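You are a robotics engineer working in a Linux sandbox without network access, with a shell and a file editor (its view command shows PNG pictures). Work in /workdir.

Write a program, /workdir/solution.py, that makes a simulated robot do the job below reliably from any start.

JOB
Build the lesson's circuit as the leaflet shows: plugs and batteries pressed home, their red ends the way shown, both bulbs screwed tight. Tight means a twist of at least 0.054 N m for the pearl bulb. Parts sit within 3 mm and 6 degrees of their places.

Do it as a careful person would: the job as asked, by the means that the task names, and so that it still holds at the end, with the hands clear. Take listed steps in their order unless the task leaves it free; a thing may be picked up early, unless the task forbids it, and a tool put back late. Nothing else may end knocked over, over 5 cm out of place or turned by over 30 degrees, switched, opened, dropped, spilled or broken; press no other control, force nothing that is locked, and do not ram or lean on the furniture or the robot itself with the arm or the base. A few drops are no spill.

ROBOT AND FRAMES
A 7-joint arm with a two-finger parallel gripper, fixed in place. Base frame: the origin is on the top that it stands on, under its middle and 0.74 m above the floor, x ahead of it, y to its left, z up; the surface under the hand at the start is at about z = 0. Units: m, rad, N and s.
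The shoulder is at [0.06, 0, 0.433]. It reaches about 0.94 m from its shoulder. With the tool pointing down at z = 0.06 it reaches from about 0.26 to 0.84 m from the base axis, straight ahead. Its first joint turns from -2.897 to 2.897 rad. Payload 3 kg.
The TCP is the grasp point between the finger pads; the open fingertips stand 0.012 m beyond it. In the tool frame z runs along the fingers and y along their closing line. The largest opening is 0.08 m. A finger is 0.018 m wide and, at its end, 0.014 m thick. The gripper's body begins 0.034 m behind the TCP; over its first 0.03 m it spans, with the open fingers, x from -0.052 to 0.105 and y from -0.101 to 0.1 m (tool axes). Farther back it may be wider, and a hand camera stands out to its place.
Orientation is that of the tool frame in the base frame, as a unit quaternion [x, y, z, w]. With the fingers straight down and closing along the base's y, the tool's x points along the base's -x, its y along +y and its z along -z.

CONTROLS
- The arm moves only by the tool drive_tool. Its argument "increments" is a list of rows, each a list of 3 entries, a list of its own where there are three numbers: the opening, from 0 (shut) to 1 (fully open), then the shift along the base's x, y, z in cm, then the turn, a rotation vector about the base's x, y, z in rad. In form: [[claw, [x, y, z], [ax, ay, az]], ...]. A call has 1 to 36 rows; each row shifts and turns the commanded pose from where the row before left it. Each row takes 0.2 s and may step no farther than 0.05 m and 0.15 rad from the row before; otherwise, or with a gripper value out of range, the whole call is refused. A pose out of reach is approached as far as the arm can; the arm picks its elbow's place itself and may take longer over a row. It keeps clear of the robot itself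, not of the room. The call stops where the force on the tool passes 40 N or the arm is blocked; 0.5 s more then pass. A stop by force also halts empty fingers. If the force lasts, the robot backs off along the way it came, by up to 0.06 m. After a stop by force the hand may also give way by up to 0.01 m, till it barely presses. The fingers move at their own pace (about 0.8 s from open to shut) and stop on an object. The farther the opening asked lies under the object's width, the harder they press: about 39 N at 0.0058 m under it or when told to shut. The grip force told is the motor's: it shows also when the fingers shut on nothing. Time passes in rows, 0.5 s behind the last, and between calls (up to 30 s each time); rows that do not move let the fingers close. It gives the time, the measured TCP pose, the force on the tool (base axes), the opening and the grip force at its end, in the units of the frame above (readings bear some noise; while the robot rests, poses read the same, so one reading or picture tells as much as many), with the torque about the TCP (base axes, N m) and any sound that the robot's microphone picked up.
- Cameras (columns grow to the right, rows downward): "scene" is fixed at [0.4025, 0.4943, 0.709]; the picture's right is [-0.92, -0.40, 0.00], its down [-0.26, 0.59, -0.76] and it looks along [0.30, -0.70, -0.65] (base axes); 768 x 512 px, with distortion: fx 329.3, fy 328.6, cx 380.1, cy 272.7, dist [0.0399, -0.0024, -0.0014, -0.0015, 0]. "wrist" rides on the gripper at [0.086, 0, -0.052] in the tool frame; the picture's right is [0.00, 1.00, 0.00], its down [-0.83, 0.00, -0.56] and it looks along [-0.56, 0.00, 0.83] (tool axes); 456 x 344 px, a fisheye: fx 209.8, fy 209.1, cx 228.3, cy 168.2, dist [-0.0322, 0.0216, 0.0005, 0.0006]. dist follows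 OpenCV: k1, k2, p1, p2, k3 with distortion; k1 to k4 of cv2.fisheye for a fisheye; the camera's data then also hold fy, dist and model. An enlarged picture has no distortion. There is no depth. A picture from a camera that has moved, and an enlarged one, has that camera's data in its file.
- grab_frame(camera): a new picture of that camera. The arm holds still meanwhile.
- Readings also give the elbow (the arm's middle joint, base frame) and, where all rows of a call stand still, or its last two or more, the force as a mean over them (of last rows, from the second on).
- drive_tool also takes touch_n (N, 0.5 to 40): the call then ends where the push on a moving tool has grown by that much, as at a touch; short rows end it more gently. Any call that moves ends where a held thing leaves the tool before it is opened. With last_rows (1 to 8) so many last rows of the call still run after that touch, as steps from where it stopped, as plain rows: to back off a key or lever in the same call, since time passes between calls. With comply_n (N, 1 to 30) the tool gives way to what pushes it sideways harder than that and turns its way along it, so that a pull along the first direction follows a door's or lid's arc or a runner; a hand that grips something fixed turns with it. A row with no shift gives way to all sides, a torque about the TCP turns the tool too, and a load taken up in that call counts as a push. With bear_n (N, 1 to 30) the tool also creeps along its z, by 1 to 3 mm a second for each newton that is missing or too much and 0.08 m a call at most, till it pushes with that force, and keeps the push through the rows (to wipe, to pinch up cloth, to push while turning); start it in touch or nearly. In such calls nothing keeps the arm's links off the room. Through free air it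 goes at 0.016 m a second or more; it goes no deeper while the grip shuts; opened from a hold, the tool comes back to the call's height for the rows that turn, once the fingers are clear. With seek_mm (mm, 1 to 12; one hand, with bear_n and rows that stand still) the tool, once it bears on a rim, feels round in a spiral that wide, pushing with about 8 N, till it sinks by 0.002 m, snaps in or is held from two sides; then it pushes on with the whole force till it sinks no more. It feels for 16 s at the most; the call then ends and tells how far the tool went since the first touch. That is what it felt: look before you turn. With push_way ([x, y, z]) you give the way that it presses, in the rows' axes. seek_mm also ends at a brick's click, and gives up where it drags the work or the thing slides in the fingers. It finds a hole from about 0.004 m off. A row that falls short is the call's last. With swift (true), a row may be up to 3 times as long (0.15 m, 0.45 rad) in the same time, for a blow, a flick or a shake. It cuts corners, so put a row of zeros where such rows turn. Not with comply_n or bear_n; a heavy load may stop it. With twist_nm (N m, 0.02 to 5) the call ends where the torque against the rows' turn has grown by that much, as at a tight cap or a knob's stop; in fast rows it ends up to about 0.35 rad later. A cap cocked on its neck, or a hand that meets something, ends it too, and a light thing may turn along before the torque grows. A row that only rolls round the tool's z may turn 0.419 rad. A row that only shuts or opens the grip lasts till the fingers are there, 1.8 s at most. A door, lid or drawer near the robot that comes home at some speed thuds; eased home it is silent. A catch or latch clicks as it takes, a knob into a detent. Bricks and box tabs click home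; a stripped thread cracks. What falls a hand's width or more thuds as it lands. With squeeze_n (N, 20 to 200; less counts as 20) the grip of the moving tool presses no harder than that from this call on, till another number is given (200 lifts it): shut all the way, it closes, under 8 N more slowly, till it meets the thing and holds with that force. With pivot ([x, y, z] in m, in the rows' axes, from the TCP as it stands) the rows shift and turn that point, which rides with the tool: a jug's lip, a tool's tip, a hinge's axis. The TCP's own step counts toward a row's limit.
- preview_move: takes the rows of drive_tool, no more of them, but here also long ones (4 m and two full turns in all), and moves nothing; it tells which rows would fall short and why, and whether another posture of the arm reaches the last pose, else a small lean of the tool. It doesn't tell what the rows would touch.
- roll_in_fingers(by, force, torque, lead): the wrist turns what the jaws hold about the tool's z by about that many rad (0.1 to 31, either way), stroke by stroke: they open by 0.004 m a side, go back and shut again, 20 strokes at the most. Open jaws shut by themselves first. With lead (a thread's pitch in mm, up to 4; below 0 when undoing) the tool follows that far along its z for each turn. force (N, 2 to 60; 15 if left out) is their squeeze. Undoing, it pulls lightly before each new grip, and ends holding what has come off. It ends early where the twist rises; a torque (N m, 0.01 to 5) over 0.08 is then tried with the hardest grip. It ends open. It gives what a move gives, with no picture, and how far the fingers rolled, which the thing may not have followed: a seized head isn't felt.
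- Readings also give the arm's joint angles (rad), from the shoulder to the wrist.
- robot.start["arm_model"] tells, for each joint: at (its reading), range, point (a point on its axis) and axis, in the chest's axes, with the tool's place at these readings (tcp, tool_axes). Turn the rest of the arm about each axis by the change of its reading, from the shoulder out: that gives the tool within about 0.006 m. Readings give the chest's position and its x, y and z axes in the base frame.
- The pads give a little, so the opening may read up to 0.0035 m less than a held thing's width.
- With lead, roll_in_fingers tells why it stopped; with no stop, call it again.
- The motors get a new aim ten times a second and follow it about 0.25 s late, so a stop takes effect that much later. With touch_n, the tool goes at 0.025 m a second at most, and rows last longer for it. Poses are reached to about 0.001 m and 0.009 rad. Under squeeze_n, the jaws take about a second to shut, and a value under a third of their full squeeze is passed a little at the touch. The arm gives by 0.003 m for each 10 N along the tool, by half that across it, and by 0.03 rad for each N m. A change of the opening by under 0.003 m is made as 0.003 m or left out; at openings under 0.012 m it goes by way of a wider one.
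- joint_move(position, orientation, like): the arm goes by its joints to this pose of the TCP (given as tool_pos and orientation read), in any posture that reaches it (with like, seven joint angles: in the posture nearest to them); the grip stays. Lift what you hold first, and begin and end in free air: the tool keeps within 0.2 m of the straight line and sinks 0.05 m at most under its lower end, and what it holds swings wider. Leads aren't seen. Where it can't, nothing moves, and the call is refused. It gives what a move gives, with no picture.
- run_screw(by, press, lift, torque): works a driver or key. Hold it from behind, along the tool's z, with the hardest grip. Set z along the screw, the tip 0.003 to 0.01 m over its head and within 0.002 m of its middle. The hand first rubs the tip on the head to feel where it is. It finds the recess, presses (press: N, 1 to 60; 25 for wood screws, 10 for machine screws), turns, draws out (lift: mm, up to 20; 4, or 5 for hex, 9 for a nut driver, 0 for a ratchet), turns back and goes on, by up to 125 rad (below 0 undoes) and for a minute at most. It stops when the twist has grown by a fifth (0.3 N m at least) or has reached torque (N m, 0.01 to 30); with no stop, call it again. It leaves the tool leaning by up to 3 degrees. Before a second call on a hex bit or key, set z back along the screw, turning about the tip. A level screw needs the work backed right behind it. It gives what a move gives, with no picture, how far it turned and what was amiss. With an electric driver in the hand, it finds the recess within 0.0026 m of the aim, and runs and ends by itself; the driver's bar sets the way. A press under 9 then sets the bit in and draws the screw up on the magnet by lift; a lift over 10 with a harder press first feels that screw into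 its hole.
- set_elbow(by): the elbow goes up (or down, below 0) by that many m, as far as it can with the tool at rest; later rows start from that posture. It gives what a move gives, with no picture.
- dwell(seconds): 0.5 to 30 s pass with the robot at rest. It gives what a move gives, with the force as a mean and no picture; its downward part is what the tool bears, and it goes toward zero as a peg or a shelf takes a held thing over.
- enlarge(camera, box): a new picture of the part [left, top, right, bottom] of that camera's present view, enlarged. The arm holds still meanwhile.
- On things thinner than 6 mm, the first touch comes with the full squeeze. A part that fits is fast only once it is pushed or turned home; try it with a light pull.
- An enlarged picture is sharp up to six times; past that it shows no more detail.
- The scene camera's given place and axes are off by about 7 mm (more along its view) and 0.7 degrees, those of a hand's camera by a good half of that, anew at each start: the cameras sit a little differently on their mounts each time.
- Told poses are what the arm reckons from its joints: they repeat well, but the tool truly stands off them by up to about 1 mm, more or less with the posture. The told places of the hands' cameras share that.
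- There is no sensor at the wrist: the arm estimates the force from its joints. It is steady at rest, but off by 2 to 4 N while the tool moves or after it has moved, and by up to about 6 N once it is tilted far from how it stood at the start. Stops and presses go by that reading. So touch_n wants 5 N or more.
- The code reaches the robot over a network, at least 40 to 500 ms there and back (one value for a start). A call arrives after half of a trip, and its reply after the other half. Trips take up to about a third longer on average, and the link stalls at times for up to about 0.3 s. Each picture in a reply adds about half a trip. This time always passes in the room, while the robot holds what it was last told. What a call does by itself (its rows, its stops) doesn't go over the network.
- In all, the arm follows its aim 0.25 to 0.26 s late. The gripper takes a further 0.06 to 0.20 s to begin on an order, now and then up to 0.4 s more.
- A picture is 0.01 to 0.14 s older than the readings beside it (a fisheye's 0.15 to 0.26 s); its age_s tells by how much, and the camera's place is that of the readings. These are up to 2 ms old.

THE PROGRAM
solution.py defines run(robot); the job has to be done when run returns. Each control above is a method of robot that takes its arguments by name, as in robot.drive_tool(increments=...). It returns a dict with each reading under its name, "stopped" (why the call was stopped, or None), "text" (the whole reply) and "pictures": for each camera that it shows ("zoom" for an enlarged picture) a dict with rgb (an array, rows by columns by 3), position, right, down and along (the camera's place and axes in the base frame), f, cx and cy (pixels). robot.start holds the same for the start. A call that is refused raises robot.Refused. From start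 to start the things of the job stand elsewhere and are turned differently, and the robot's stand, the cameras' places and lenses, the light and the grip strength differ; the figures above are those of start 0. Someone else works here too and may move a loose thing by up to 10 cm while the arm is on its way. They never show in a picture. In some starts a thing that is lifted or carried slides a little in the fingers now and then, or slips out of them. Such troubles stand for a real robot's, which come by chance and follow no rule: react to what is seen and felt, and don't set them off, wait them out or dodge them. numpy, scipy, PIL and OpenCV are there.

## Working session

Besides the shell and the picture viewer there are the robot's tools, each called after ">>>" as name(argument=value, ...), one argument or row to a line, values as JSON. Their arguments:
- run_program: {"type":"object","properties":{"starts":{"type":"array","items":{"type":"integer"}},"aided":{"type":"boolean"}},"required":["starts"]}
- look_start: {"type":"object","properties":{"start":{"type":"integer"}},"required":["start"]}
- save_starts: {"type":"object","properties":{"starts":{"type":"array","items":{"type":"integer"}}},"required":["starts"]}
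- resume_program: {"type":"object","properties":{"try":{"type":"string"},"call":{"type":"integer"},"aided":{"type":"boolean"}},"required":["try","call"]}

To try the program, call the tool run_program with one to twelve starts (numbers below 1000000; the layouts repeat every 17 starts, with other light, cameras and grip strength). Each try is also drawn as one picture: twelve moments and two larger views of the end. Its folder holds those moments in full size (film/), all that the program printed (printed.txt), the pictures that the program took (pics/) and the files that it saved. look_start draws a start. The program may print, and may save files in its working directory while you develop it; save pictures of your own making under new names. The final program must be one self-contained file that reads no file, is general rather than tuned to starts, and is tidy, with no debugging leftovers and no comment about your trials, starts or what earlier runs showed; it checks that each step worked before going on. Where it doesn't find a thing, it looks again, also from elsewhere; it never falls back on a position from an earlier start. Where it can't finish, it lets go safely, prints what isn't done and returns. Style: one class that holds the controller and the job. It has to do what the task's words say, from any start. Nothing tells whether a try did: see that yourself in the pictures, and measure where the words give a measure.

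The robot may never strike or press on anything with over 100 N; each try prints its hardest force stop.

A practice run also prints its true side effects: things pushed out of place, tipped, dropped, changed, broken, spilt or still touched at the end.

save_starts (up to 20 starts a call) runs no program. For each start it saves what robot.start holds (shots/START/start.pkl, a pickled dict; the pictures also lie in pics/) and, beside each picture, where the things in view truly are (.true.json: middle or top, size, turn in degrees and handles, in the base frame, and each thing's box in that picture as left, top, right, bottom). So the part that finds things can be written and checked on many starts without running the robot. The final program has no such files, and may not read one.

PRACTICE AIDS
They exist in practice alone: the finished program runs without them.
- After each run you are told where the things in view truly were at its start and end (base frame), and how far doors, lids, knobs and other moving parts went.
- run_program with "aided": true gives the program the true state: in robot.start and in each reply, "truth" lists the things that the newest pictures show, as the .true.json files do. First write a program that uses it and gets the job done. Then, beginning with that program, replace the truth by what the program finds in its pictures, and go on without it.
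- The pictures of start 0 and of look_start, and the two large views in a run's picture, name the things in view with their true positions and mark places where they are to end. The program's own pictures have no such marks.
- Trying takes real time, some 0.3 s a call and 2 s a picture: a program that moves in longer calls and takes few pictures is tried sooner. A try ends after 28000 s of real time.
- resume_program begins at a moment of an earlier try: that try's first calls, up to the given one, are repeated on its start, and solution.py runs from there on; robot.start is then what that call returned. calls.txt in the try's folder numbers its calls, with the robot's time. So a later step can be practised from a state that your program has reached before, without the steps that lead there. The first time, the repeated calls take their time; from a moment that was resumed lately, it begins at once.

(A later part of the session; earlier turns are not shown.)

>>> run_program(
  starts=[31,32,33,35,36,38,39,40,42,44,45,47],
  aided=false,
)

```text
start 31: the program ran to its end; ended at 1556 s after 807 calls; force stops 0; side effects: none; picture: runs/029_start31/film.png
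truly, at the start (base frame, m): circuit panel middle [0.364, -0.08, 0.021], turned -140.0 degrees; push switch plug middle [0.561, 0.066, 0.029], turned -135.0 degrees; fuse plug middle [0.619, 0.284, 0.011], turned -50.0 degrees; link plug middle [0.472, 0.156, 0.025], turned -135.0 degrees; white lamp plug middle [0.04, -0.393, 0.011], turned -52.0 degrees; yellow lamp plug middle [0.127, -0.189, 0.03], turned -135.0 degrees; resistor plug middle [0.537, 0.221, 0.025], turned -135.0 degrees; diode plug middle [0.516, 0.112, 0.03], turned -135.0 degrees; link plug middle [0.749, 0.145, 0.011], turned 125.0 degrees; resistor plug middle [0.606, 0.022, 0.025], turned -135.0 degrees; buzzer plug middle [0.171, -0.233, 0.028], turned -135.0 degrees; link plug middle [0.668, 0.204, 0.011], turned -171.0 degrees; pearl bulb middle [0.014, -0.31, 0.007], turned -165.0 degrees; pearl bulb middle [0.017, -0.331, 0.007], turned 100.0 degrees; battery middle [0.151, -0.344, 0.029], turned -135.0 degrees; battery middle [0.228, -0.356, 0.029], turned -135.0 degrees
truly, at the end (base frame, m): circuit panel middle [0.363, -0.082, 0.021], turned -140.0 degrees; push switch plug middle [0.502, -0.08, 0.033], turned 40.0 degrees; fuse plug middle [0.335, -0.218, 0.029], turned -140.0 degrees; link plug middle [0.449, -0.048, 0.029], turned 40.0 degrees; white lamp plug middle [0.382, -0.104, 0.034], turned -140.0 degrees; yellow lamp plug middle [0.314, -0.16, 0.034], turned -140.0 degrees; resistor plug middle [0.412, -0.003, 0.029], turned 40.0 degrees; diode plug middle [0.345, -0.059, 0.035], turned -140.0 degrees; link plug middle [0.277, -0.116, 0.029], turned -140.0 degrees; resistor plug middle [0.375, 0.041, 0.029], turned 40.0 degrees; buzzer plug middle [0.308, -0.015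, 0.033], turned -140.0 degrees; link plug middle [0.24, -0.071, 0.029], turned -140.0 degrees; pearl bulb middle [0.314, -0.16, 0.062], turned 53.0 degrees; pearl bulb middle [0.382, -0.104, 0.062], turned -116.0 degrees; battery middle [0.392, -0.171, 0.038], turned -140.0 degrees; battery middle [0.445, -0.127, 0.037], turned -141.0 degrees
END calls 807 pics 140 clock 1555 cpu 288 open 0

start 32: the program ran to its end; ended at 1806 s after 839 calls; force stops 0; side effects: none; picture: runs/029_start32/film.png
truly, at the start (base frame, m): circuit panel middle [0.373, -0.073, 0.021], turned -135.0 degrees; push switch plug middle [0.561, 0.066, 0.029], turned -135.0 degrees; fuse plug middle [0.581, 0.177, 0.025], turned -135.0 degrees; link plug middle [0.472, 0.156, 0.025], turned -135.0 degrees; white lamp plug middle [0.216, -0.279, 0.03], turned -135.0 degrees; yellow lamp plug middle [0.127, -0.189, 0.03], turned -135.0 degrees; resistor plug middle [0.652, 0.239, 0.011], turned 85.0 degrees; diode plug middle [0.516, 0.112, 0.03], turned -135.0 degrees; link plug middle [0.626, 0.132, 0.025], turned -135.0 degrees; resistor plug middle [0.72, 0.161, 0.011], turned 134.0 degrees; buzzer plug middle [0.127, -0.457, 0.011], turned 166.0 degrees; link plug middle [0.689, -0.014, 0.011], turned -162.0 degrees; pearl bulb middle [0.009, -0.293, 0.007], turned 74.0 degrees; pearl bulb middle [0.082, -0.365, 0.007], turned 39.0 degrees; battery middle [0.151, -0.344, 0.029], turned -135.0 degrees; battery middle [0.228, -0.356, 0.029], turned -135.0 degrees
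truly, at the end (base frame, m): circuit panel middle [0.373, -0.073, 0.021], turned -135.0 degrees; push switch plug middle [0.511, -0.059, 0.033], turned -135.0 degrees; fuse plug middle [0.357, -0.211, 0.029], turned 45.0 degrees; link plug middle [0.456, -0.032, 0.029], turned -135.0 degrees; white lamp plug middle [0.393, -0.093, 0.034], turned 45.0 degrees; yellow lamp plug middle [0.33, -0.155, 0.034], turned -135.0 degrees; resistor plug middle [0.374, 0.051, 0.029], turned 45.0 degrees; diode plug middle [0.352, -0.052, 0.034], turned -135.0 degrees; link plug middle [0.29, -0.114, 0.029], turned -135.0 degrees; resistor plug middle [0.415, 0.01, 0.029], turned 45.0 degrees; buzzer plug middle [0.312, -0.011, 0.032], turned -135.0 degrees; link plug middle [0.249, -0.073, 0.029], turned 45.0 degrees; pearl bulb middle [0.393, -0.093, 0.062], turned 139.0 degrees; pearl bulb middle [0.33, -0.155, 0.062], turned 78.0 degrees; battery middle [0.41, -0.159, 0.038], turned -135.0 degrees; battery middle [0.458, -0.111, 0.038], turned -135.0 degrees
END calls 839 pics 146 clock 1805 cpu 321 open 0

start 33: the program ran to its end; ended at 1631 s after 829 calls; force stops 0; side effects: none; picture: runs/029_start33/film.png
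truly, at the start (base frame, m): circuit panel middle [0.338, 0.292, 0.021], turned -92.0 degrees; push switch plug middle [0.343, 0.541, 0.029], turned -89.0 degrees; fuse plug middle [0.493, 0.601, 0.011], turned 104.0 degrees; link plug middle [0.285, 0.718, 0.011], turned 162.0 degrees; white lamp plug middle [0.35, 0.056, 0.03], turned -90.0 degrees; yellow lamp plug middle [0.223, 0.056, 0.03], turned -90.0 degrees; resistor plug middle [0.214, 0.708, 0.011], turned -8.0 degrees; diode plug middle [0.279, 0.54, 0.03], turned -89.0 degrees; link plug middle [0.423, 0.728, 0.011], turned -177.0 degrees; resistor plug middle [0.406, 0.542, 0.025], turned -89.0 degrees; buzzer plug middle [0.328, -0.135, 0.011], turned 31.0 degrees; link plug middle [0.405, 0.634, 0.025], turned -89.0 degrees; pearl bulb middle [0.219, -0.14, 0.007], turned 58.0 degrees; pearl bulb middle [0.286, -0.036, 0.027], turned 180.0 degrees; battery middle [0.35, -0.036, 0.029], turned -90.0 degrees; battery middle [0.413, 0.01, 0.029], turned -90.0 degrees
truly, at the end (base frame, m): circuit panel middle [0.338, 0.292, 0.021], turned -92.0 degrees; push switch plug middle [0.428, 0.398, 0.033], turned -92.0 degrees; fuse plug middle [0.422, 0.182, 0.029], turned 88.0 degrees; link plug middle [0.306, 0.205, 0.029], turned 88.0 degrees; white lamp plug middle [0.367, 0.292, 0.035], turned 88.0 degrees; yellow lamp plug middle [0.364, 0.204, 0.034], turned 88.0 degrees; resistor plug middle [0.254, 0.383, 0.029], turned 88.0 degrees; diode plug middle [0.309, 0.293, 0.034], turned -92.0 degrees; link plug middle [0.248, 0.207, 0.029], turned -92.0 degrees; resistor plug middle [0.312, 0.381, 0.029], turned 88.0 degrees; buzzer plug middle [0.251, 0.295, 0.032], turned -92.0 degrees;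 link plug middle [0.37, 0.38, 0.029], turned -92.0 degrees; pearl bulb middle [0.364, 0.203, 0.062], turned 99.0 degrees; pearl bulb middle [0.367, 0.291, 0.062], turned -128.0 degrees; battery middle [0.424, 0.256, 0.038], turned -92.0 degrees; battery middle [0.426, 0.324, 0.039], turned -92.0 degrees
END calls 829 pics 149 clock 1631 cpu 243 open 0

start 35: the program ran to its end; ended at 1616 s after 956 calls; force stops 0; side effects: none; picture: runs/029_start35/film.png
truly, at the start (base frame, m): circuit panel middle [0.334, 0.199, 0.021], turned -93.0 degrees; push switch plug middle [0.35, 0.444, 0.029], turned -90.0 degrees; fuse plug middle [0.445, 0.606, 0.011], turned 143.0 degrees; link plug middle [0.202, 0.643, 0.011], turned -74.0 degrees; white lamp plug middle [0.348, -0.049, 0.03], turned -91.0 degrees; yellow lamp plug middle [0.221, -0.048, 0.03], turned -91.0 degrees; resistor plug middle [0.314, 0.635, 0.011], turned 23.0 degrees; diode plug middle [0.286, 0.444, 0.03], turned -90.0 degrees; link plug middle [0.35, 0.536, 0.025], turned -90.0 degrees; resistor plug middle [0.413, 0.444, 0.025], turned -90.0 degrees; buzzer plug middle [0.284, -0.049, 0.028], turned -91.0 degrees; link plug middle [0.413, 0.536, 0.025], turned -90.0 degrees; pearl bulb middle [0.283, -0.234, 0.007], turned -84.0 degrees; pearl bulb middle [0.381, -0.224, 0.007], turned 166.0 degrees; battery middle [0.347, -0.141, 0.029], turned -91.0 degrees; battery middle [0.411, -0.096, 0.029], turned -91.0 degrees
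truly, at the end (base frame, m): circuit panel middle [0.334, 0.198, 0.021], turned -93.0 degrees; push switch plug middle [0.427, 0.301, 0.033], turned -93.0 degrees; fuse plug middle [0.414, 0.085, 0.029], turned 87.0 degrees; link plug middle [0.242, 0.115, 0.029], turned -93.0 degrees; white lamp plug middle [0.363, 0.196, 0.034], turned -93.0 degrees; yellow lamp plug middle [0.358, 0.108, 0.034], turned -93.0 degrees; resistor plug middle [0.252, 0.291, 0.029], turned 87.0 degrees; diode plug middle [0.305, 0.2, 0.034], turned -93.0 degrees; link plug middle [0.368, 0.284, 0.029], turned -93.0 degrees; resistor plug middle [0.31, 0.288, 0.029], turned -93.0 degrees; buzzer plug middle [0.247, 0.203, 0.032], turned -93.0 degrees; link plug middle [0.3, 0.112, 0.029], turned -93.0 degrees; pearl bulb middle [0.363, 0.196, 0.062], turned 90.0 degrees; pearl bulb middle [0.358, 0.108, 0.062], turned 51.0 degrees; battery middle [0.419, 0.159, 0.038], turned -92.0 degrees; battery middle [0.423, 0.227, 0.038], turned -94.0 degrees
Trying again: the holes are not to be seen.
Trying again: the holes are not to be seen.
Trying again: a board has moved.
Trying again: a board has moved.
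Trying again: the holes are not to be seen.
END calls 956 pics 166 clock 1616 cpu 252 open 0

start 36: the program ran to its end; ended at 1869 s after 857 calls; force stops 2, the hardest at 46 N; side effects: none; picture: runs/029_start36/film.png
truly, at the start (base frame, m): circuit panel middle [0.293, 0.258, 0.021], turned -91.0 degrees; push switch plug middle [0.3, 0.494, 0.029], turned -90.0 degrees; fuse plug middle [0.236, 0.586, 0.025], turned -90.0 degrees; link plug middle [0.193, 0.69, 0.011], turned -22.0 degrees; white lamp plug middle [0.148, -0.164, 0.011], turned 147.0 degrees; yellow lamp plug middle [0.173, 0.006, 0.03], turned -90.0 degrees; resistor plug middle [0.074, 0.577, 0.011], turned -55.0 degrees; diode plug middle [0.236, 0.494, 0.03], turned -90.0 degrees; link plug middle [0.294, 0.68, 0.011], turned -52.0 degrees; resistor plug middle [0.379, 0.68, 0.011], turned 24.0 degrees; buzzer plug middle [0.236, 0.006, 0.028], turned -90.0 degrees; link plug middle [0.363, 0.586, 0.025], turned -90.0 degrees; pearl bulb middle [0.235, -0.155, 0.007], turned -80.0 degrees; battery middle [0.3, -0.086, 0.029], turned -90.0 degrees; battery middle [0.363, -0.04, 0.029], turned -90.0 degrees; plug board middle [0.268, 0.54, 0.011], turned -90.0 degrees
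truly, at the end (base frame, m): circuit panel middle [0.293, 0.258, 0.021], turned -91.0 degrees; push switch plug middle [0.382, 0.364, 0.033], turned -91.0 degrees; fuse plug middle [0.378, 0.148, 0.029], turned -91.0 degrees; link plug middle [0.263, 0.17, 0.029], turned 89.0 degrees; white lamp plug middle [0.322, 0.257, 0.034], turned 89.0 degrees; yellow lamp plug middle [0.321, 0.169, 0.034], turned 89.0 degrees; resistor plug middle [0.266, 0.346, 0.029], turned 89.0 degrees; diode plug middle [0.264, 0.258, 0.034], turned -91.0 degrees; link plug middle [0.205, 0.171, 0.029], turned -91.0 degrees; resistor plug middle [0.208, 0.347, 0.029], turned 89.0 degrees; buzzer plug middle [0.206, 0.259, 0.033], turned -91.0 degrees; link plug middle [0.324, 0.345, 0.029], turned -91.0 degrees; pearl bulb middle [0.322, 0.257, 0.062], turned 109.0 degrees; pearl bulb middle [0.321, 0.169, 0.062], turned 100.0 degrees; battery middle [0.38, 0.222, 0.038], turned -92.0 degrees; battery middle [0.381, 0.29, 0.037], turned -91.0 degrees
END calls 857 pics 140 clock 1868 cpu 317 open 0

start 38: the program ran to its end; ended at 1725 s after 902 calls; force stops 0; side effects: none; picture: runs/029_start38/film.png
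truly, at the start (base frame, m): circuit panel middle [0.32, 0.098, 0.021], turned -91.0 degrees; push switch plug middle [0.349, 0.336, 0.029], turned -92.0 degrees; fuse plug middle [0.294, 0.529, 0.011], turned -170.0 degrees; link plug middle [0.548, 0.517, 0.011], turned 92.0 degrees; white lamp plug middle [0.399, -0.334, 0.011], turned -167.0 degrees; yellow lamp plug middle [0.223, -0.144, 0.03], turned -90.0 degrees; resistor plug middle [0.213, 0.524, 0.011], turned 153.0 degrees; diode plug middle [0.285, 0.338, 0.03], turned -92.0 degrees; link plug middle [0.352, 0.428, 0.025], turned -92.0 degrees; resistor plug middle [0.412, 0.335, 0.025], turned -92.0 degrees; buzzer plug middle [0.286, -0.144, 0.028], turned -90.0 degrees; link plug middle [0.452, 0.532, 0.011], turned 25.0 degrees; pearl bulb middle [0.162, -0.334, 0.007], turned 163.0 degrees; pearl bulb middle [0.262, -0.329, 0.007], turned -146.0 degrees; battery middle [0.35, -0.236, 0.029], turned -90.0 degrees; battery middle [0.413, -0.19, 0.029], turned -90.0 degrees
truly, at the end (base frame, m): circuit panel middle [0.32, 0.098, 0.021], turned -91.0 degrees; push switch plug middle [0.41, 0.204, 0.033], turned 89.0 degrees; fuse plug middle [0.405, -0.012, 0.029], turned -91.0 degrees; link plug middle [0.232, 0.012, 0.029], turned -91.0 degrees; white lamp plug middle [0.349, 0.097, 0.034], turned 89.0 degrees; yellow lamp plug middle [0.347, 0.009, 0.035], turned -91.0 degrees; resistor plug middle [0.235, 0.188, 0.029], turned -91.0 degrees; diode plug middle [0.291, 0.098, 0.034], turned -91.0 degrees; link plug middle [0.351, 0.185, 0.029], turned 89.0 degrees; resistor plug middle [0.293, 0.186, 0.029], turned 89.0 degrees; buzzer plug middle [0.233, 0.1, 0.032], turned -91.0 degrees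; link plug middle [0.29, 0.01, 0.029], turned -91.0 degrees; pearl bulb middle [0.349, 0.097, 0.062], turned 92.0 degrees; pearl bulb middle [0.347, 0.01, 0.063], turned 14.0 degrees; battery middle [0.407, 0.062, 0.038], turned -91.0 degrees; battery middle [0.408, 0.13, 0.038], turned -91.0 degrees
Trying again: the bulb is not at home.
Trying again: the bulb is not at home.
END calls 902 pics 161 clock 1724 cpu 238 open 0

start 39: the program ran to its end; ended at 1569 s after 871 calls; force stops 1, the hardest at 63 N; side effects: none; picture: runs/029_start39/film.png
truly, at the start (base frame, m): circuit panel middle [0.306, -0.18, 0.021], turned -136.0 degrees; push switch plug middle [0.491, -0.004, 0.029], turned -135.0 degrees; fuse plug middle [0.479, 0.22, 0.011], turned 170.0 degrees; link plug middle [0.401, 0.086, 0.025], turned -135.0 degrees; white lamp plug middle [0.146, -0.349, 0.03], turned -135.0 degrees; yellow lamp plug middle [0.056, -0.26, 0.03], turned -135.0 degrees; resistor plug middle [0.578, 0.183, 0.011], turned -22.0 degrees; diode plug middle [0.445, 0.041, 0.03], turned -135.0 degrees; link plug middle [0.617, 0.115, 0.011], turned 128.0 degrees; resistor plug middle [0.688, 0.053, 0.011], turned -56.0 degrees; buzzer plug middle [-0.061, -0.412, 0.011], turned 40.0 degrees; link plug middle [0.6, 0.016, 0.025], turned -135.0 degrees; pearl bulb middle [-0.009, -0.325, 0.027], turned 135.0 degrees; pearl bulb middle [-0.019, -0.417, 0.007], turned -164.0 degrees; battery middle [0.081, -0.414, 0.029], turned -135.0 degrees; battery middle [0.158, -0.426, 0.029], turned -135.0 degrees
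truly, at the end (base frame, m): circuit panel middle [0.306, -0.18, 0.021], turned -136.0 degrees; push switch plug middle [0.444, -0.167, 0.033], turned -136.0 degrees; fuse plug middle [0.289, -0.318, 0.029], turned 44.0 degrees; link plug middle [0.389, -0.14, 0.029], turned 44.0 degrees; white lamp plug middle [0.326, -0.201, 0.034], turned 44.0 degrees; yellow lamp plug middle [0.263, -0.263, 0.034], turned 44.0 degrees; resistor plug middle [0.308, -0.057, 0.03], turned 44.0 degrees; diode plug middle [0.286, -0.16, 0.034], turned -136.0 degrees; link plug middle [0.182, -0.179, 0.029], turned 44.0 degrees; resistor plug middle [0.349, -0.098, 0.029], turned 44.0 degrees; buzzer plug middle [0.245, -0.118, 0.032], turned -136.0 degrees; link plug middle [0.222, -0.221, 0.029], turned 44.0 degrees; pearl bulb middle [0.326, -0.201, 0.062], turned 101.0 degrees; pearl bulb middle [0.263, -0.263, 0.061], turned 166.0 degrees; battery middle [0.391, -0.219, 0.038], turned -136.0 degrees; battery middle [0.342, -0.267, 0.038], turned -136.0 degrees
Trying again: the white lamp slipped out of the fingers.
END calls 871 pics 150 clock 1568 cpu 262 open 0

start 40: the program ran to its end; ended at 2100 s after 1033 calls; force stops 0; side effects: none; picture: runs/029_start40/film.png
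truly, at the start (base frame, m): circuit panel middle [0.275, 0.298, 0.021], turned -87.0 degrees; push switch plug middle [0.35, 0.544, 0.029], turned -90.0 degrees; fuse plug middle [0.267, 0.732, 0.011], turned -95.0 degrees; link plug middle [0.223, 0.544, 0.025], turned -90.0 degrees; white lamp plug middle [0.34, 0.047, 0.03], turned -94.0 degrees; yellow lamp plug middle [0.214, 0.056, 0.03], turned -94.0 degrees; resistor plug middle [0.441, 0.691, 0.024], turned -6.0 degrees; diode plug middle [0.286, 0.544, 0.03], turned -90.0 degrees; link plug middle [0.358, 0.741, 0.011], turned 65.0 degrees; resistor plug middle [0.413, 0.544, 0.025], turned -90.0 degrees; buzzer plug middle [0.268, -0.128, 0.011], turned 84.0 degrees; link plug middle [0.183, 0.735, 0.011], turned 1.0 degrees; pearl bulb middle [0.298, -0.111, 0.007], turned -126.0 degrees; battery middle [0.334, -0.045, 0.029], turned -94.0 degrees; battery middle [0.4, -0.003, 0.029], turned -94.0 degrees; circuit leaflet middle [0.574, 0.31, 0.133], turned -90.0 degrees
truly, at the end (base frame, m): circuit panel middle [0.275, 0.299, 0.021], turned -87.0 degrees; push switch plug middle [0.357, 0.411, 0.033], turned 93.0 degrees; fuse plug middle [0.367, 0.195, 0.029], turned -87.0 degrees; link plug middle [0.3, 0.388, 0.029], turned -87.0 degrees; white lamp plug middle [0.304, 0.3, 0.034], turned -87.0 degrees; yellow lamp plug middle [0.308, 0.212, 0.034], turned -87.0 degrees; resistor plug middle [0.184, 0.383, 0.029], turned 93.0 degrees; diode plug middle [0.246, 0.297, 0.034], turned -87.0 degrees; link plug middle [0.192, 0.207, 0.029], turned 93.0 degrees; resistor plug middle [0.242, 0.385, 0.029], turned 93.0 degrees; buzzer plug middle [0.188, 0.295, 0.032], turned -87.0 degrees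; link plug middle [0.25, 0.209, 0.029], turned -87.0 degrees; pearl bulb middle [0.304, 0.3, 0.062], turned -140.0 degrees; pearl bulb middle [0.308, 0.212, 0.062], turned 107.0 degrees; battery middle [0.364, 0.269, 0.038], turned -87.0 degrees; battery middle [0.36, 0.337, 0.037], turned -88.0 degrees
Trying again: the diode slipped out of the fingers.
Trying again: the resistor is not where it was.
Trying again: the link slipped out of the fingers.
END calls 1033 pics 174 clock 2099 cpu 340 open 0

start 42: the program ran to its end; ended at 1598 s after 869 calls; force stops 0; side effects: none; picture: runs/029_start42/film.png
truly, at the start (base frame, m): circuit panel middle [0.434, 0.006, 0.021], turned -135.0 degrees; push switch plug middle [0.632, 0.137, 0.029], turned -135.0 degrees; fuse plug middle [0.729, 0.299, 0.011], turned -37.0 degrees; link plug middle [0.678, 0.379, 0.011], turned -111.0 degrees; white lamp plug middle [0.287, -0.208, 0.03], turned -135.0 degrees; yellow lamp plug middle [0.197, -0.118, 0.03], turned -135.0 degrees; resistor plug middle [0.607, 0.292, 0.025], turned -135.0 degrees; diode plug middle [0.587, 0.182, 0.03], turned -135.0 degrees; link plug middle [0.697, 0.202, 0.025], turned -135.0 degrees; resistor plug middle [0.677, 0.093, 0.025], turned -135.0 degrees; link plug middle [0.811, 0.224, 0.011], turned 82.0 degrees; pearl bulb middle [0.21, -0.38, 0.007], turned -153.0 degrees; pearl bulb middle [0.158, -0.318, 0.007], turned -143.0 degrees; battery middle [0.222, -0.273, 0.029], turned -135.0 degrees; battery middle [0.299, -0.285, 0.029], turned -135.0 degrees; plug board middle [0.642, 0.192, 0.011], turned -135.0 degrees
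truly, at the end (base frame, m): circuit panel middle [0.434, 0.006, 0.021], turned -135.0 degrees; push switch plug middle [0.572, 0.019, 0.033], turned -135.0 degrees; fuse plug middle [0.418, -0.132, 0.029], turned -135.0 degrees; link plug middle [0.35, -0.036, 0.029], turned 45.0 degrees; white lamp plug middle [0.454, -0.015, 0.034], turned 45.0 degrees; yellow lamp plug middle [0.391, -0.077, 0.034], turned -135.0 degrees; resistor plug middle [0.476, 0.088, 0.029], turned -135.0 degrees; diode plug middle [0.413, 0.026, 0.034], turned -135.0 degrees; link plug middle [0.517, 0.047, 0.029], turned -135.0 degrees; resistor plug middle [0.435, 0.129, 0.029], turned 45.0 degrees; buzzer plug middle [0.373, 0.068, 0.032], turned -135.0 degrees; link plug middle [0.31, 0.006, 0.029], turned -135.0 degrees; pearl bulb middle [0.454, -0.015, 0.062], turned 58.0 degrees; pearl bulb middle [0.391, -0.077, 0.062], turned 176.0 degrees; battery middle [0.519, -0.032, 0.038], turned -135.0 degrees; battery middle [0.471, -0.08, 0.038], turned -135.0 degrees
Trying again: the buzzer was not caught.
END calls 869 pics 148 clock 1598 cpu 330 open 0

start 44: the program ran to its end; ended at 5053 s after 2927 calls; force stops 1, the hardest at 46 N; side effects: none; picture: runs/029_start44/film.png
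truly, at the start (base frame, m): circuit panel middle [0.264, 0.101, 0.021], turned -96.0 degrees; push switch plug middle [0.3, 0.344, 0.029], turned -90.0 degrees; fuse plug middle [0.229, 0.534, 0.011], turned -85.0 degrees; link plug middle [0.153, 0.533, 0.011], turned 3.0 degrees; white lamp plug middle [0.3, -0.144, 0.03], turned -90.0 degrees; yellow lamp plug middle [0.173, -0.144, 0.03], turned -90.0 degrees; resistor plug middle [0.173, 0.436, 0.025], turned -90.0 degrees; diode plug middle [0.236, 0.344, 0.03], turned -90.0 degrees; link plug middle [0.294, 0.53, 0.011], turned 178.0 degrees; resistor plug middle [0.363, 0.344, 0.025], turned -90.0 degrees; buzzer plug middle [0.236, -0.144, 0.028], turned -90.0 degrees; link plug middle [0.387, 0.533, 0.011], turned -21.0 degrees; pearl bulb middle [0.138, -0.3, 0.007], turned 30.0 degrees; pearl bulb middle [0.308, -0.299, 0.007], turned 95.0 degrees; battery middle [0.3, -0.236, 0.029], turned -90.0 degrees; battery middle [0.363, -0.19, 0.029], turned -90.0 degrees
truly, at the end (base frame, m): circuit panel middle [0.292, 0.096, 0.021], turned -92.0 degrees; push switch plug middle [0.382, 0.201, 0.034], turned -92.0 degrees; fuse plug middle [0.375, -0.015, 0.029], turned 88.0 degrees; link plug middle [0.247, 0.512, 0.011], turned -2.0 degrees; white lamp plug middle [0.321, 0.095, 0.034], turned 88.0 degrees; yellow lamp plug middle [0.318, 0.007, 0.034], turned -92.0 degrees; resistor plug middle [0.208, 0.187, 0.029], turned -92.0 degrees; diode plug middle [0.263, 0.097, 0.034], turned -92.0 degrees; link plug middle [0.324, 0.183, 0.029], turned 88.0 degrees; resistor plug middle [0.266, 0.185, 0.029], turned -92.0 degrees; buzzer plug middle [0.205, 0.099, 0.032], turned -92.0 degrees; link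 plug middle [0.26, 0.009, 0.029], turned 88.0 degrees; pearl bulb middle [0.138, -0.3, 0.007], turned 30.0 degrees; pearl bulb middle [0.308, -0.299, 0.007], turned 95.0 degrees; battery middle [0.3, -0.236, 0.029], turned -90.0 degrees; battery middle [0.363, -0.19, 0.029], turned -90.0 degrees
Giving up: the work makes no headway.
Not done: the link of step 4.
Not done: the bulb of step 5.
Not done: the bulb of step 5.
Not done: the battery of step 6.
Not done: the battery of step 6.
END calls 2927 pics 262 clock 5053 cpu 1383 open 5

start 45: the program ran to its end; ended at 2032 s after 1089 calls; force stops 1, the hardest at 52 N; side effects: none; picture: runs/029_start45/film.png
truly, at the start (base frame, m): circuit panel middle [0.329, 0.195, 0.021], turned -90.0 degrees; push switch plug middle [0.342, 0.438, 0.029], turned -89.0 degrees; fuse plug middle [0.278, 0.53, 0.025], turned -89.0 degrees; link plug middle [0.258, 0.618, 0.011], turned 161.0 degrees; white lamp plug middle [0.361, -0.239, 0.011], turned -39.0 degrees; yellow lamp plug middle [0.223, -0.044, 0.03], turned -90.0 degrees; resistor plug middle [0.373, 0.624, 0.011], turned 126.0 degrees; diode plug middle [0.278, 0.438, 0.03], turned -89.0 degrees; link plug middle [0.456, 0.637, 0.011], turned -63.0 degrees; resistor plug middle [0.405, 0.439, 0.025], turned -89.0 degrees; buzzer plug middle [0.286, -0.044, 0.028], turned -90.0 degrees; link plug middle [0.405, 0.531, 0.025], turned -89.0 degrees; pearl bulb middle [0.19, -0.243, 0.007], turned 177.0 degrees; battery middle [0.35, -0.136, 0.029], turned -90.0 degrees; battery middle [0.413, -0.09, 0.029], turned -90.0 degrees; circuit leaflet middle [0.576, 0.251, 0.133], turned -90.0 degrees
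truly, at the end (base frame, m): circuit panel middle [0.33, 0.193, 0.021], turned -90.0 degrees; push switch plug middle [0.417, 0.301, 0.033], turned 90.0 degrees; fuse plug middle [0.416, 0.085, 0.029], turned -90.0 degrees; link plug middle [0.359, 0.281, 0.029], turned 90.0 degrees; white lamp plug middle [0.359, 0.193, 0.034], turned 90.0 degrees; yellow lamp plug middle [0.359, 0.105, 0.034], turned 90.0 degrees; resistor plug middle [0.243, 0.281, 0.029], turned -90.0 degrees; diode plug middle [0.301, 0.194, 0.034], turned -90.0 degrees; link plug middle [0.301, 0.105, 0.029], turned -90.0 degrees; resistor plug middle [0.301, 0.281, 0.029], turned 90.0 degrees; buzzer plug middle [0.243, 0.194, 0.032], turned -90.0 degrees; link plug middle [0.243, 0.105, 0.029], turned 90.0 degrees; pearl bulb middle [0.359, 0.105, 0.062], turned 107.0 degrees; pearl bulb middle [0.359, 0.193, 0.062], turned 135.0 degrees; battery middle [0.417, 0.159, 0.038], turned -91.0 degrees; battery middle [0.417, 0.227, 0.038], turned -90.0 degrees
Trying again: the link slipped out of the fingers.
Trying again: the link cannot be gripped.
END calls 1089 pics 194 clock 2032 cpu 410 open 0

start 47: the program ran to its end; ended at 1604 s after 846 calls; force stops 1, the hardest at 78 N; side effects: none; picture: runs/029_start47/film.png
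truly, at the start (base frame, m): circuit panel middle [0.344, 0.21, 0.021], turned -89.0 degrees; push switch plug middle [0.35, 0.444, 0.029], turned -90.0 degrees; fuse plug middle [0.292, 0.619, 0.011], turned -178.0 degrees; link plug middle [0.223, 0.444, 0.025], turned -90.0 degrees; white lamp plug middle [0.303, -0.227, 0.011], turned -101.0 degrees; yellow lamp plug middle [0.223, -0.04, 0.03], turned -88.0 degrees; resistor plug middle [0.199, 0.628, 0.011], turned -22.0 degrees; diode plug middle [0.286, 0.444, 0.03], turned -90.0 degrees; link plug middle [0.459, 0.63, 0.011], turned -137.0 degrees; resistor plug middle [0.432, 0.429, 0.025], turned -165.0 degrees; buzzer plug middle [0.286, -0.038, 0.028], turned -88.0 degrees; link plug middle [0.413, 0.536, 0.025], turned -90.0 degrees; pearl bulb middle [0.193, -0.225, 0.007], turned -149.0 degrees; pearl bulb middle [0.365, -0.252, 0.007], turned -147.0 degrees; battery middle [0.353, -0.127, 0.029], turned -88.0 degrees; battery middle [0.415, -0.078, 0.029], turned -88.0 degrees
truly, at the end (base frame, m): circuit panel middle [0.345, 0.21, 0.021], turned -88.0 degrees; push switch plug middle [0.429, 0.32, 0.033], turned -88.0 degrees; fuse plug middle [0.434, 0.104, 0.029], turned 92.0 degrees; link plug middle [0.371, 0.299, 0.029], turned -88.0 degrees; white lamp plug middle [0.374, 0.211, 0.034], turned 92.0 degrees; yellow lamp plug middle [0.376, 0.123, 0.034], turned 92.0 degrees; resistor plug middle [0.255, 0.296, 0.029], turned 92.0 degrees; diode plug middle [0.316, 0.209, 0.034], turned -88.0 degrees; link plug middle [0.26, 0.119, 0.029], turned -88.0 degrees; resistor plug middle [0.313, 0.297, 0.029], turned -88.0 degrees; buzzer plug middle [0.258, 0.208, 0.032], turned -88.0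 degrees; link plug middle [0.318, 0.121, 0.029], turned -88.0 degrees; pearl bulb middle [0.376, 0.123, 0.062], turned 112.0 degrees; pearl bulb middle [0.374, 0.211, 0.062], turned 170.0 degrees; battery middle [0.431, 0.246, 0.038], turned -89.0 degrees; battery middle [0.432, 0.178, 0.038], turned -89.0 degrees
Trying again: the fuse slipped out of the fingers.
END calls 846 pics 144 clock 1604 cpu 238 open 0
```

```bash
cd /workdir; grep -E "PICK|PUT|SHOVE|went|refind|Trying" runs/029_start44/trace.txt | cut -c1-140 | sed -n '1,3p;26,62p'; echo; grep -B6 -A2 "passed its limit" runs/029_start47/trace.txt runs/029_start39/trace.txt runs/029_start45/trace.txt runs/029_start36/trace.txt -h | cut -c1-170
```

```text
[248 509s] SHOVE v0 [319.4  41.4  40. ] [33.8 -3.6  0. ]
[269 544s]    went [30.4 -3.4  1. ]
[273 550s]    refind True agree 0.78 [21.9 -4.3  0.8 -0.4 -0.5 59.2]
[607 1102s] PUT home v0 at [267.1 185.2  46. ] arm 0.9
[626 1124s] PICK diode w54 ^4 at [235.9 343.7  41.2] arm 0.3 
[637 1141s] PUT entry ^5 at [263.   97.3  52.2] arm 1.4
[666 1184s] PICK link w54 v0 at [384.4 525.9  19.9] arm 0.3 
[678 1218s] PUT patch ^0 at [302.9 411.3  43.3] arm 0.0
[690 1245s] PICK link w54 ^49 at [293.9 410.7  41.1] arm 0.6 
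[701 1285s] PUT rack v39 at [309.2 436.6  41.5] arm 0.2
[712 1306s] PICK link w54 v0 at [301.2 436.   41.6] arm 0.3 
[726 1342s] PUT home ^0 at [261.8   8.2  46.3] arm 1.9
[745 1366s] PICK resistor w54 v4 at [174.5 436.   41.1] arm 0.4 
[758 1387s] PUT home v4 at [209.2 186.9  45.4] arm 1.9
[777 1411s] PICK buzzer w54 v20 at [ 239.9 -144.9   40.7] arm 1.9 
[789 1434s] PUT rack v19 at [241.7 344.8  41.7] arm 0.2
[800 1455s] PICK buzzer w54 ^24 at [242.  343.9  40.7] arm 0.2 
[812 1476s] PUT home ^24 at [211.1  98.9  44.5] arm 2.3
[828 1497s] SHOVE v0 [115.2 541.3  14. ] [ 56.4 -20.5   0. ]
[858 1547s]    went [ 52.6 -21.1   0.9]
[866 1558s] SHOVE v0 [163.  518.1  14. ] [60.  0.  0.]
[895 1610s]    went [57.4 -0.  -0.1]
[905 1625s] SHOVE v0 [216.3 517.   14. ] [60.  0.  0.]
[934 1675s]    went [57.3  0.3 -0.2]
[941 1684s] SHOVE v0 [269.1 517.3  14. ] [60.  0.  0.]
[973 1740s]    went [57.2 -0.2  0. ]
[981 1752s] SHOVE v20 [416.4 512.3  19. ] [-59.8  -5.2   0. ]
[1015 1809s]    went [-58.   -4.9  -0.9]
[1023 1820s] SHOVE v0 [268.3 515.5  14. ] [60.  0.  0.]
[1053 1872s]    went [57.5 -0.2  0.2]
[1061 1883s] SHOVE ^20 [414.6 509.1  19. ] [-60.   0.   0.]
[1090 1934s]    went [-56.6  -0.4   0.2]
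[1097 1944s] SHOVE v20 [360.4 518.6  19. ] [-59.8  -5.2   0. ]
[1130 2002s]    went [-56.6  -4.4  -0.3]
[1138 2013s] SHOVE v0 [309.8 507.7  14. ] [-59.8   5.2   0. ]
[1167 2064s]    went [-56.6   4.3  -1. ]
[1175 2076s] SHOVE v20 [157.7 505.5  19. ] [60.  0.  0.]
[1204 2128s]    went [57.2 -0.5  0.2]
[1212 2140s] SHOVE v0 [313.2 505.   14. ] [-59.8   5.2   0. ]
[1241 2191s]    went [-57.1   4.5   0.1]

[400 720s]    board agree 0.86 n 160 moved [ 0.8  0.6 -0.3 -0.1 -0.   0.2]
[402 724s]    lower left 1.9 F [-1.5 -1.9  4.6]
[404 728s] PRESS white lamp
[404 728s]    fastening ^0 arm 0.3
[410 736s]    confirm agree 0.88 n 132 moved [ 0.4  0.1  1.  -0.4  0.8 -1. ]
[412 740s]    lower left -0.1 F [-2.1  0.5  2. ]
[420 747s]       drive_tool z 58.5 F [-1.   1.1  0.9] gap 23.7 stopped in row 1: the force on the tool passed its limit at 78 N (the  []  snap 
[421 748s]    push True steps 8 peak 18 above home -0.7
[422 750s] PICK yellow lamp w54 v0 at [222.8 -39.3  41.7] arm 2.6 
--
[187 359s]    lower left 6.1 F [-0.7 -0.5 -0.3]
[188 362s]       drive_tool z 54.4 F [ 0.4 -0.4  2.2] gap 53.0 stopped in row 2: it sank and bears again, or is held from two sides;  [ 0.   0.  -5.2]   
[190 365s] PRESS push switch
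[190 365s]    fastening ^0 arm 0.2
[195 373s]    confirm agree 0.79 n 154 moved [-0.1  0.9 -0.1  1.   1.1  1. ]
[197 377s]    lower left 0.2 F [0.7 1.  1.3]
[203 382s]       drive_tool z 58.3 F [-0.3  0.5  6.1] gap 24.5 stopped in row 1: the force on the tool passed its limit at 63 N (the  []  snap 
[204 383s]    push True steps 6 peak 22 above home -0.7
[205 385s] PICK fuse w54 v30 at [481.7 234.1  22.1] arm 0.4 
--
[215 409s]       drive_tool z 52.9 F [ 2.5 -2.1 -1.6] gap 53.4 stopped in row 2: it sank and bears again, or is held from two sides;  [ 1.2 -1.8 -5.1]   
[220 416s]    refind True agree 0.80 [ 0.4 -1.1  0.3 -0.7  0.2 -7.7]
[220 416s] PRESS push switch
[220 416s]    fastening v0 arm 0.1
[225 423s]    confirm agree 0.86 n 150 moved [ 0.5 -0.1 -1.1  0.6  0.3 -1.7]
[228 428s]    lower left -0.5 F [-0.1  0.3 -1.8]
[233 432s]       drive_tool z 58.6 F [ 0.1 -0.2 -2.8] gap 24.5 stopped in row 1: the force on the tool passed its limit at 52 N (the  []  snap 
[234 433s]    push True steps 5 peak 16 above home -0.4
[235 435s] PICK fuse w54 ^0 at [276.6 529.8  44.7] arm 0.0 
--
[167 356s]    lower left 5.7 F [-0.4 -1.5  0.4]
[168 363s]       drive_tool z 52.9 F [-1.8 -2.4  0.6] gap 53.3 stopped in row 2: it sank and bears again, or is held from two sides;  [ 0.2  0.2 -5.6]   
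[170 367s] PRESS push switch
[170 367s]    fastening v0 arm 0.2
[176 378s]    confirm agree 0.81 n 150 moved [-0.7  0.3  0.3 -0.4  4.7 -3.5]
[178 382s]    lower left -0.6 F [-1.5 -1.6  0.3]
[183 388s]       drive_tool z 58.8 F [-1.5 -0.8  0.8] gap 24.2 stopped in row 1: the force on the tool passed its limit at 40 N (the  []  snap 
[184 389s]    push True steps 5 peak 17 above home -0.2
[185 391s] PICK fuse w54 v0 at [236.2 586.4  44.7] arm 0.2 
--
[386 760s]    lower left 6.6 F [-0.4 -1.  -2.3]
[387 764s]       drive_tool z 47.2 F [ 0.9 -0.3 -0.8] gap 54.1 stopped in row 2: it sank and bears again, or is held from two sides;  [ 0.2 -0.8 -8.7]   
[389 768s] PRESS resistor
[389 768s]    fastening v0 arm 0.2
[395 777s]    confirm agree 0.89 n 172 moved [-0.7 -0.4 -0.1  1.   4.8  2.9]
[397 782s]    lower left 0.2 F [-0.6 -1.3  1. ]
[403 789s]       drive_tool z 58.8 F [-1.  -0.6  0.7] gap 23.9 stopped in row 1: the force on the tool passed its limit at 46 N (the  []  snap 
[404 790s]    push True steps 6 peak 21 above home -0.2
[405 792s] PICK diode w54 v0 at [236.1 494.5  41.1] arm 0.0 
```

```bash
cd /workdir && grep -B4 "Trying" runs/029_start35/trace.txt | cut -c1-150; echo; sed -n '/refind/,$p' runs/029_start38/trace.txt | grep -vE "standing (push|fuse|link|white|yellow|resis|diode|buzz)" | cut -c1-170 | head -40
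```

```text
[223 379s] PUT rack ^60 at [213.2 535.6  38.5] arm 0.3
[229 389s]    held agree 0.80 gap 53.2 change [-0.4 -1.1 -0.1 -1.6 -0.  -4. ]
[234 394s]    refind False agree 0.87 [-0.7 -0.3  0.2 -0.1 -0.3 -0.6]
[234 394s]    board agree 0.87 n 272 moved [-0.7 -0.3  0.2 -0.1 -0.3 -0.6]
Trying again: the holes are not to be seen.
[234 394s] PUT rack ^60 at [214.3 442.5  38.8] arm 2.0
[239 401s]    held agree 0.85 gap 53.2 change [-1.5 -0.2  3.6  0.9 43.9  0.4]
[244 407s]    refind False agree 0.88 [-0.5 -0.3  0.2 -0.2 -0.4 -0.5]
[244 407s]    board agree 0.88 n 272 moved [-0.5 -0.3  0.2 -0.2 -0.4 -0.5]
Trying again: the holes are not to be seen.
--
[279 460s]    lower left 15.5 F [-1.8  1.1  1.7]
[283 479s]    held agree 0.73 gap 53.2 change [ 0.1 -0.4 -0.2  2.   0.1 -1.6]
[288 485s]    refind True agree 0.75 [-12.8  11.5   0.    0.   -0.5  -3.2]
[288 485s]    board agree 0.75 n 337 moved [-12.8  11.5   0.    0.   -0.5  -3.2]
Trying again: a board has moved.
--
[295 493s]    lower left 15.7 F [-2.6  1.3 -0.1]
[299 512s]    held agree 0.77 gap 53.2 change [-0.6 -0.1 -0.5 -0.9  0.3  0.3]
[304 518s]    refind True agree 0.76 [-11.7  11.5   0.3  -0.1  -0.5  -6.7]
[304 518s]    board agree 0.76 n 332 moved [-11.7  11.5   0.3  -0.1  -0.5  -6.7]
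Trying again: a board has moved.
--
[328 561s] PUT rack ^55 at [185.5 466.4  40.5] arm 0.4
[334 570s]    held agree 0.89 gap 53.2 change [ 0.3 -0.2  0.2  5.9 -0.3 -0.3]
[339 575s]    refind False agree 0.90 [-0.1  0.2  0.3 -0.1 -0.5 -0.2]
[339 575s]    board agree 0.90 n 272 moved [-0.1  0.2  0.3 -0.1 -0.5 -0.2]
Trying again: the holes are not to be seen.

[770 1432s]    refind False agree 0.97 [ 1.  -0.4  0.1 -0.3 -0.3 -0.5]
[770 1432s] SCREW
[770 1432s]    fastening v0 arm 0.8
[774 1438s]    confirm agree 0.56 n 78 moved [ 0.7 -0.5 -0.   0.2 -0.4  9.6]
[776 1442s]    lower left 0.0 F [ 0.1 -1.5  2.8]
[778 1513s]       roll_in_fingers z 70.0 F [-0.9 -1.8  0.9] gap 25.2 the twist at the wrist rose to the torque asked for []   14.992
[779 1524s]       roll_in_fingers z 70.1 F [-0.7 -2.2  1.1] gap 24.9 the twist at the wrist rose to the torque asked for []   0.035
[780 1526s] PICK battery w14 ^0 at [ 413.1 -191.8   37.7] arm 0.1 
[784 1532s]    confirm agree 0.56 n 72 moved [-0.2  0.4 -0.   0.7  0.1 -4.1]
[786 1537s]    lower left 0.0 F [-0.9 -1.7  2.7]
[790 1541s]    held agree 0.83 gap 12.8 change [ 1.7 -0.4 -0.4  0.5 27.1 -1.5]
[790 1541s] PUT home v1 at [407.8 128.6  45.1] arm 0.2
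[795 1549s]    held agree 0.78 gap 12.8 change [ 0.2  0.2 -0.6  0.4  2.9 -0.8]
[796 1549s]    board agree 0.76 n 116 moved [ 0.3  0.3  0.   0.1 -0.1  0.1]
[798 1552s]       drive_tool z 50.4 F [-1.5  0.   2.8] gap 12.8 stopped in row 5: the force on the tool changed by as much as was aske []   
[798 1552s]    lower left 1.9 F [-1.5  0.   2.8]
[801 1555s]       drive_tool z 46.2 F [-4.1 -2.5  7.2] gap 12.8 None []  snap 
[802 1556s]    push True steps 3 peak 10 above home 1.2
[804 1560s] PICK battery w14 ^0 at [ 349.8 -237.9   37.6] arm 0.2 
[809 1567s]    confirm agree 0.57 n 72 moved [ 0.2  0.2 -0.   0.5  0.   0.9]
[812 1572s]    lower left 0.5 F [-1.2  0.1  2. ]
[816 1576s]    held agree 0.80 gap 12.8 change [ 1.9 -0.2 -0.9  0.5 24.3 -0.9]
[816 1576s] PUT home v1 at [406.6  60.   45.4] arm 0.3
[821 1584s]    held agree 0.77 gap 12.8 change [-0.  -0.1 -0.1  0.5  5.  -0.3]
[822 1584s]    board agree 0.78 n 129 moved [-0.1  0.  -0.   0.2 -0.2  0.1]
[824 1587s]    lower left 1.2 F [ 0.  -1.1  7.1]
[826 1589s]       drive_tool z 46.8 F [-0.3 -0.4  6.6] gap 12.8 None []  snap 
[827 1590s]    push True steps 2 peak 7 above home 1.1
[836 1604s]    refind False agree 0.94 [ 0.1  0.3  0.1 -0.5 -1.  -0.5]
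[836 1604s]    standing bulb (array([-0. ,  0.2,  1.2]), True) agree 0.85
[836 1604s]    standing bulb (array([0. , 0.8, 2.5]), True) agree 0.91
[844 1619s]    standing bulb (array([-0.6,  0. ,  2.8]), True) agree 0.86
Trying again: the bulb is not at home.
[847 1622s]    refind False agree 0.93 [-0.1  0.4  0.4 -0.1  0.2 -0.9]
[853 1630s]    standing bulb (array([-0.5,  0.3,  2.7]), True) agree 0.88
[853 1630s] SCREW
[853 1630s]    fastening v0 arm 0.8
[857 1636s]    confirm agree 0.83 n 62 moved [ 0.   0.5 -0.4  0.4  0.9 -1.6]
[859 1640s]    lower left -0.1 F [ 0.5 -1.9  2.5]
[861 1652s]       roll_in_fingers z 72.3 F [-1.4 -1.6  2.2] gap 25.2 the twist at the wrist rose to the torque asked for []   0.035
```

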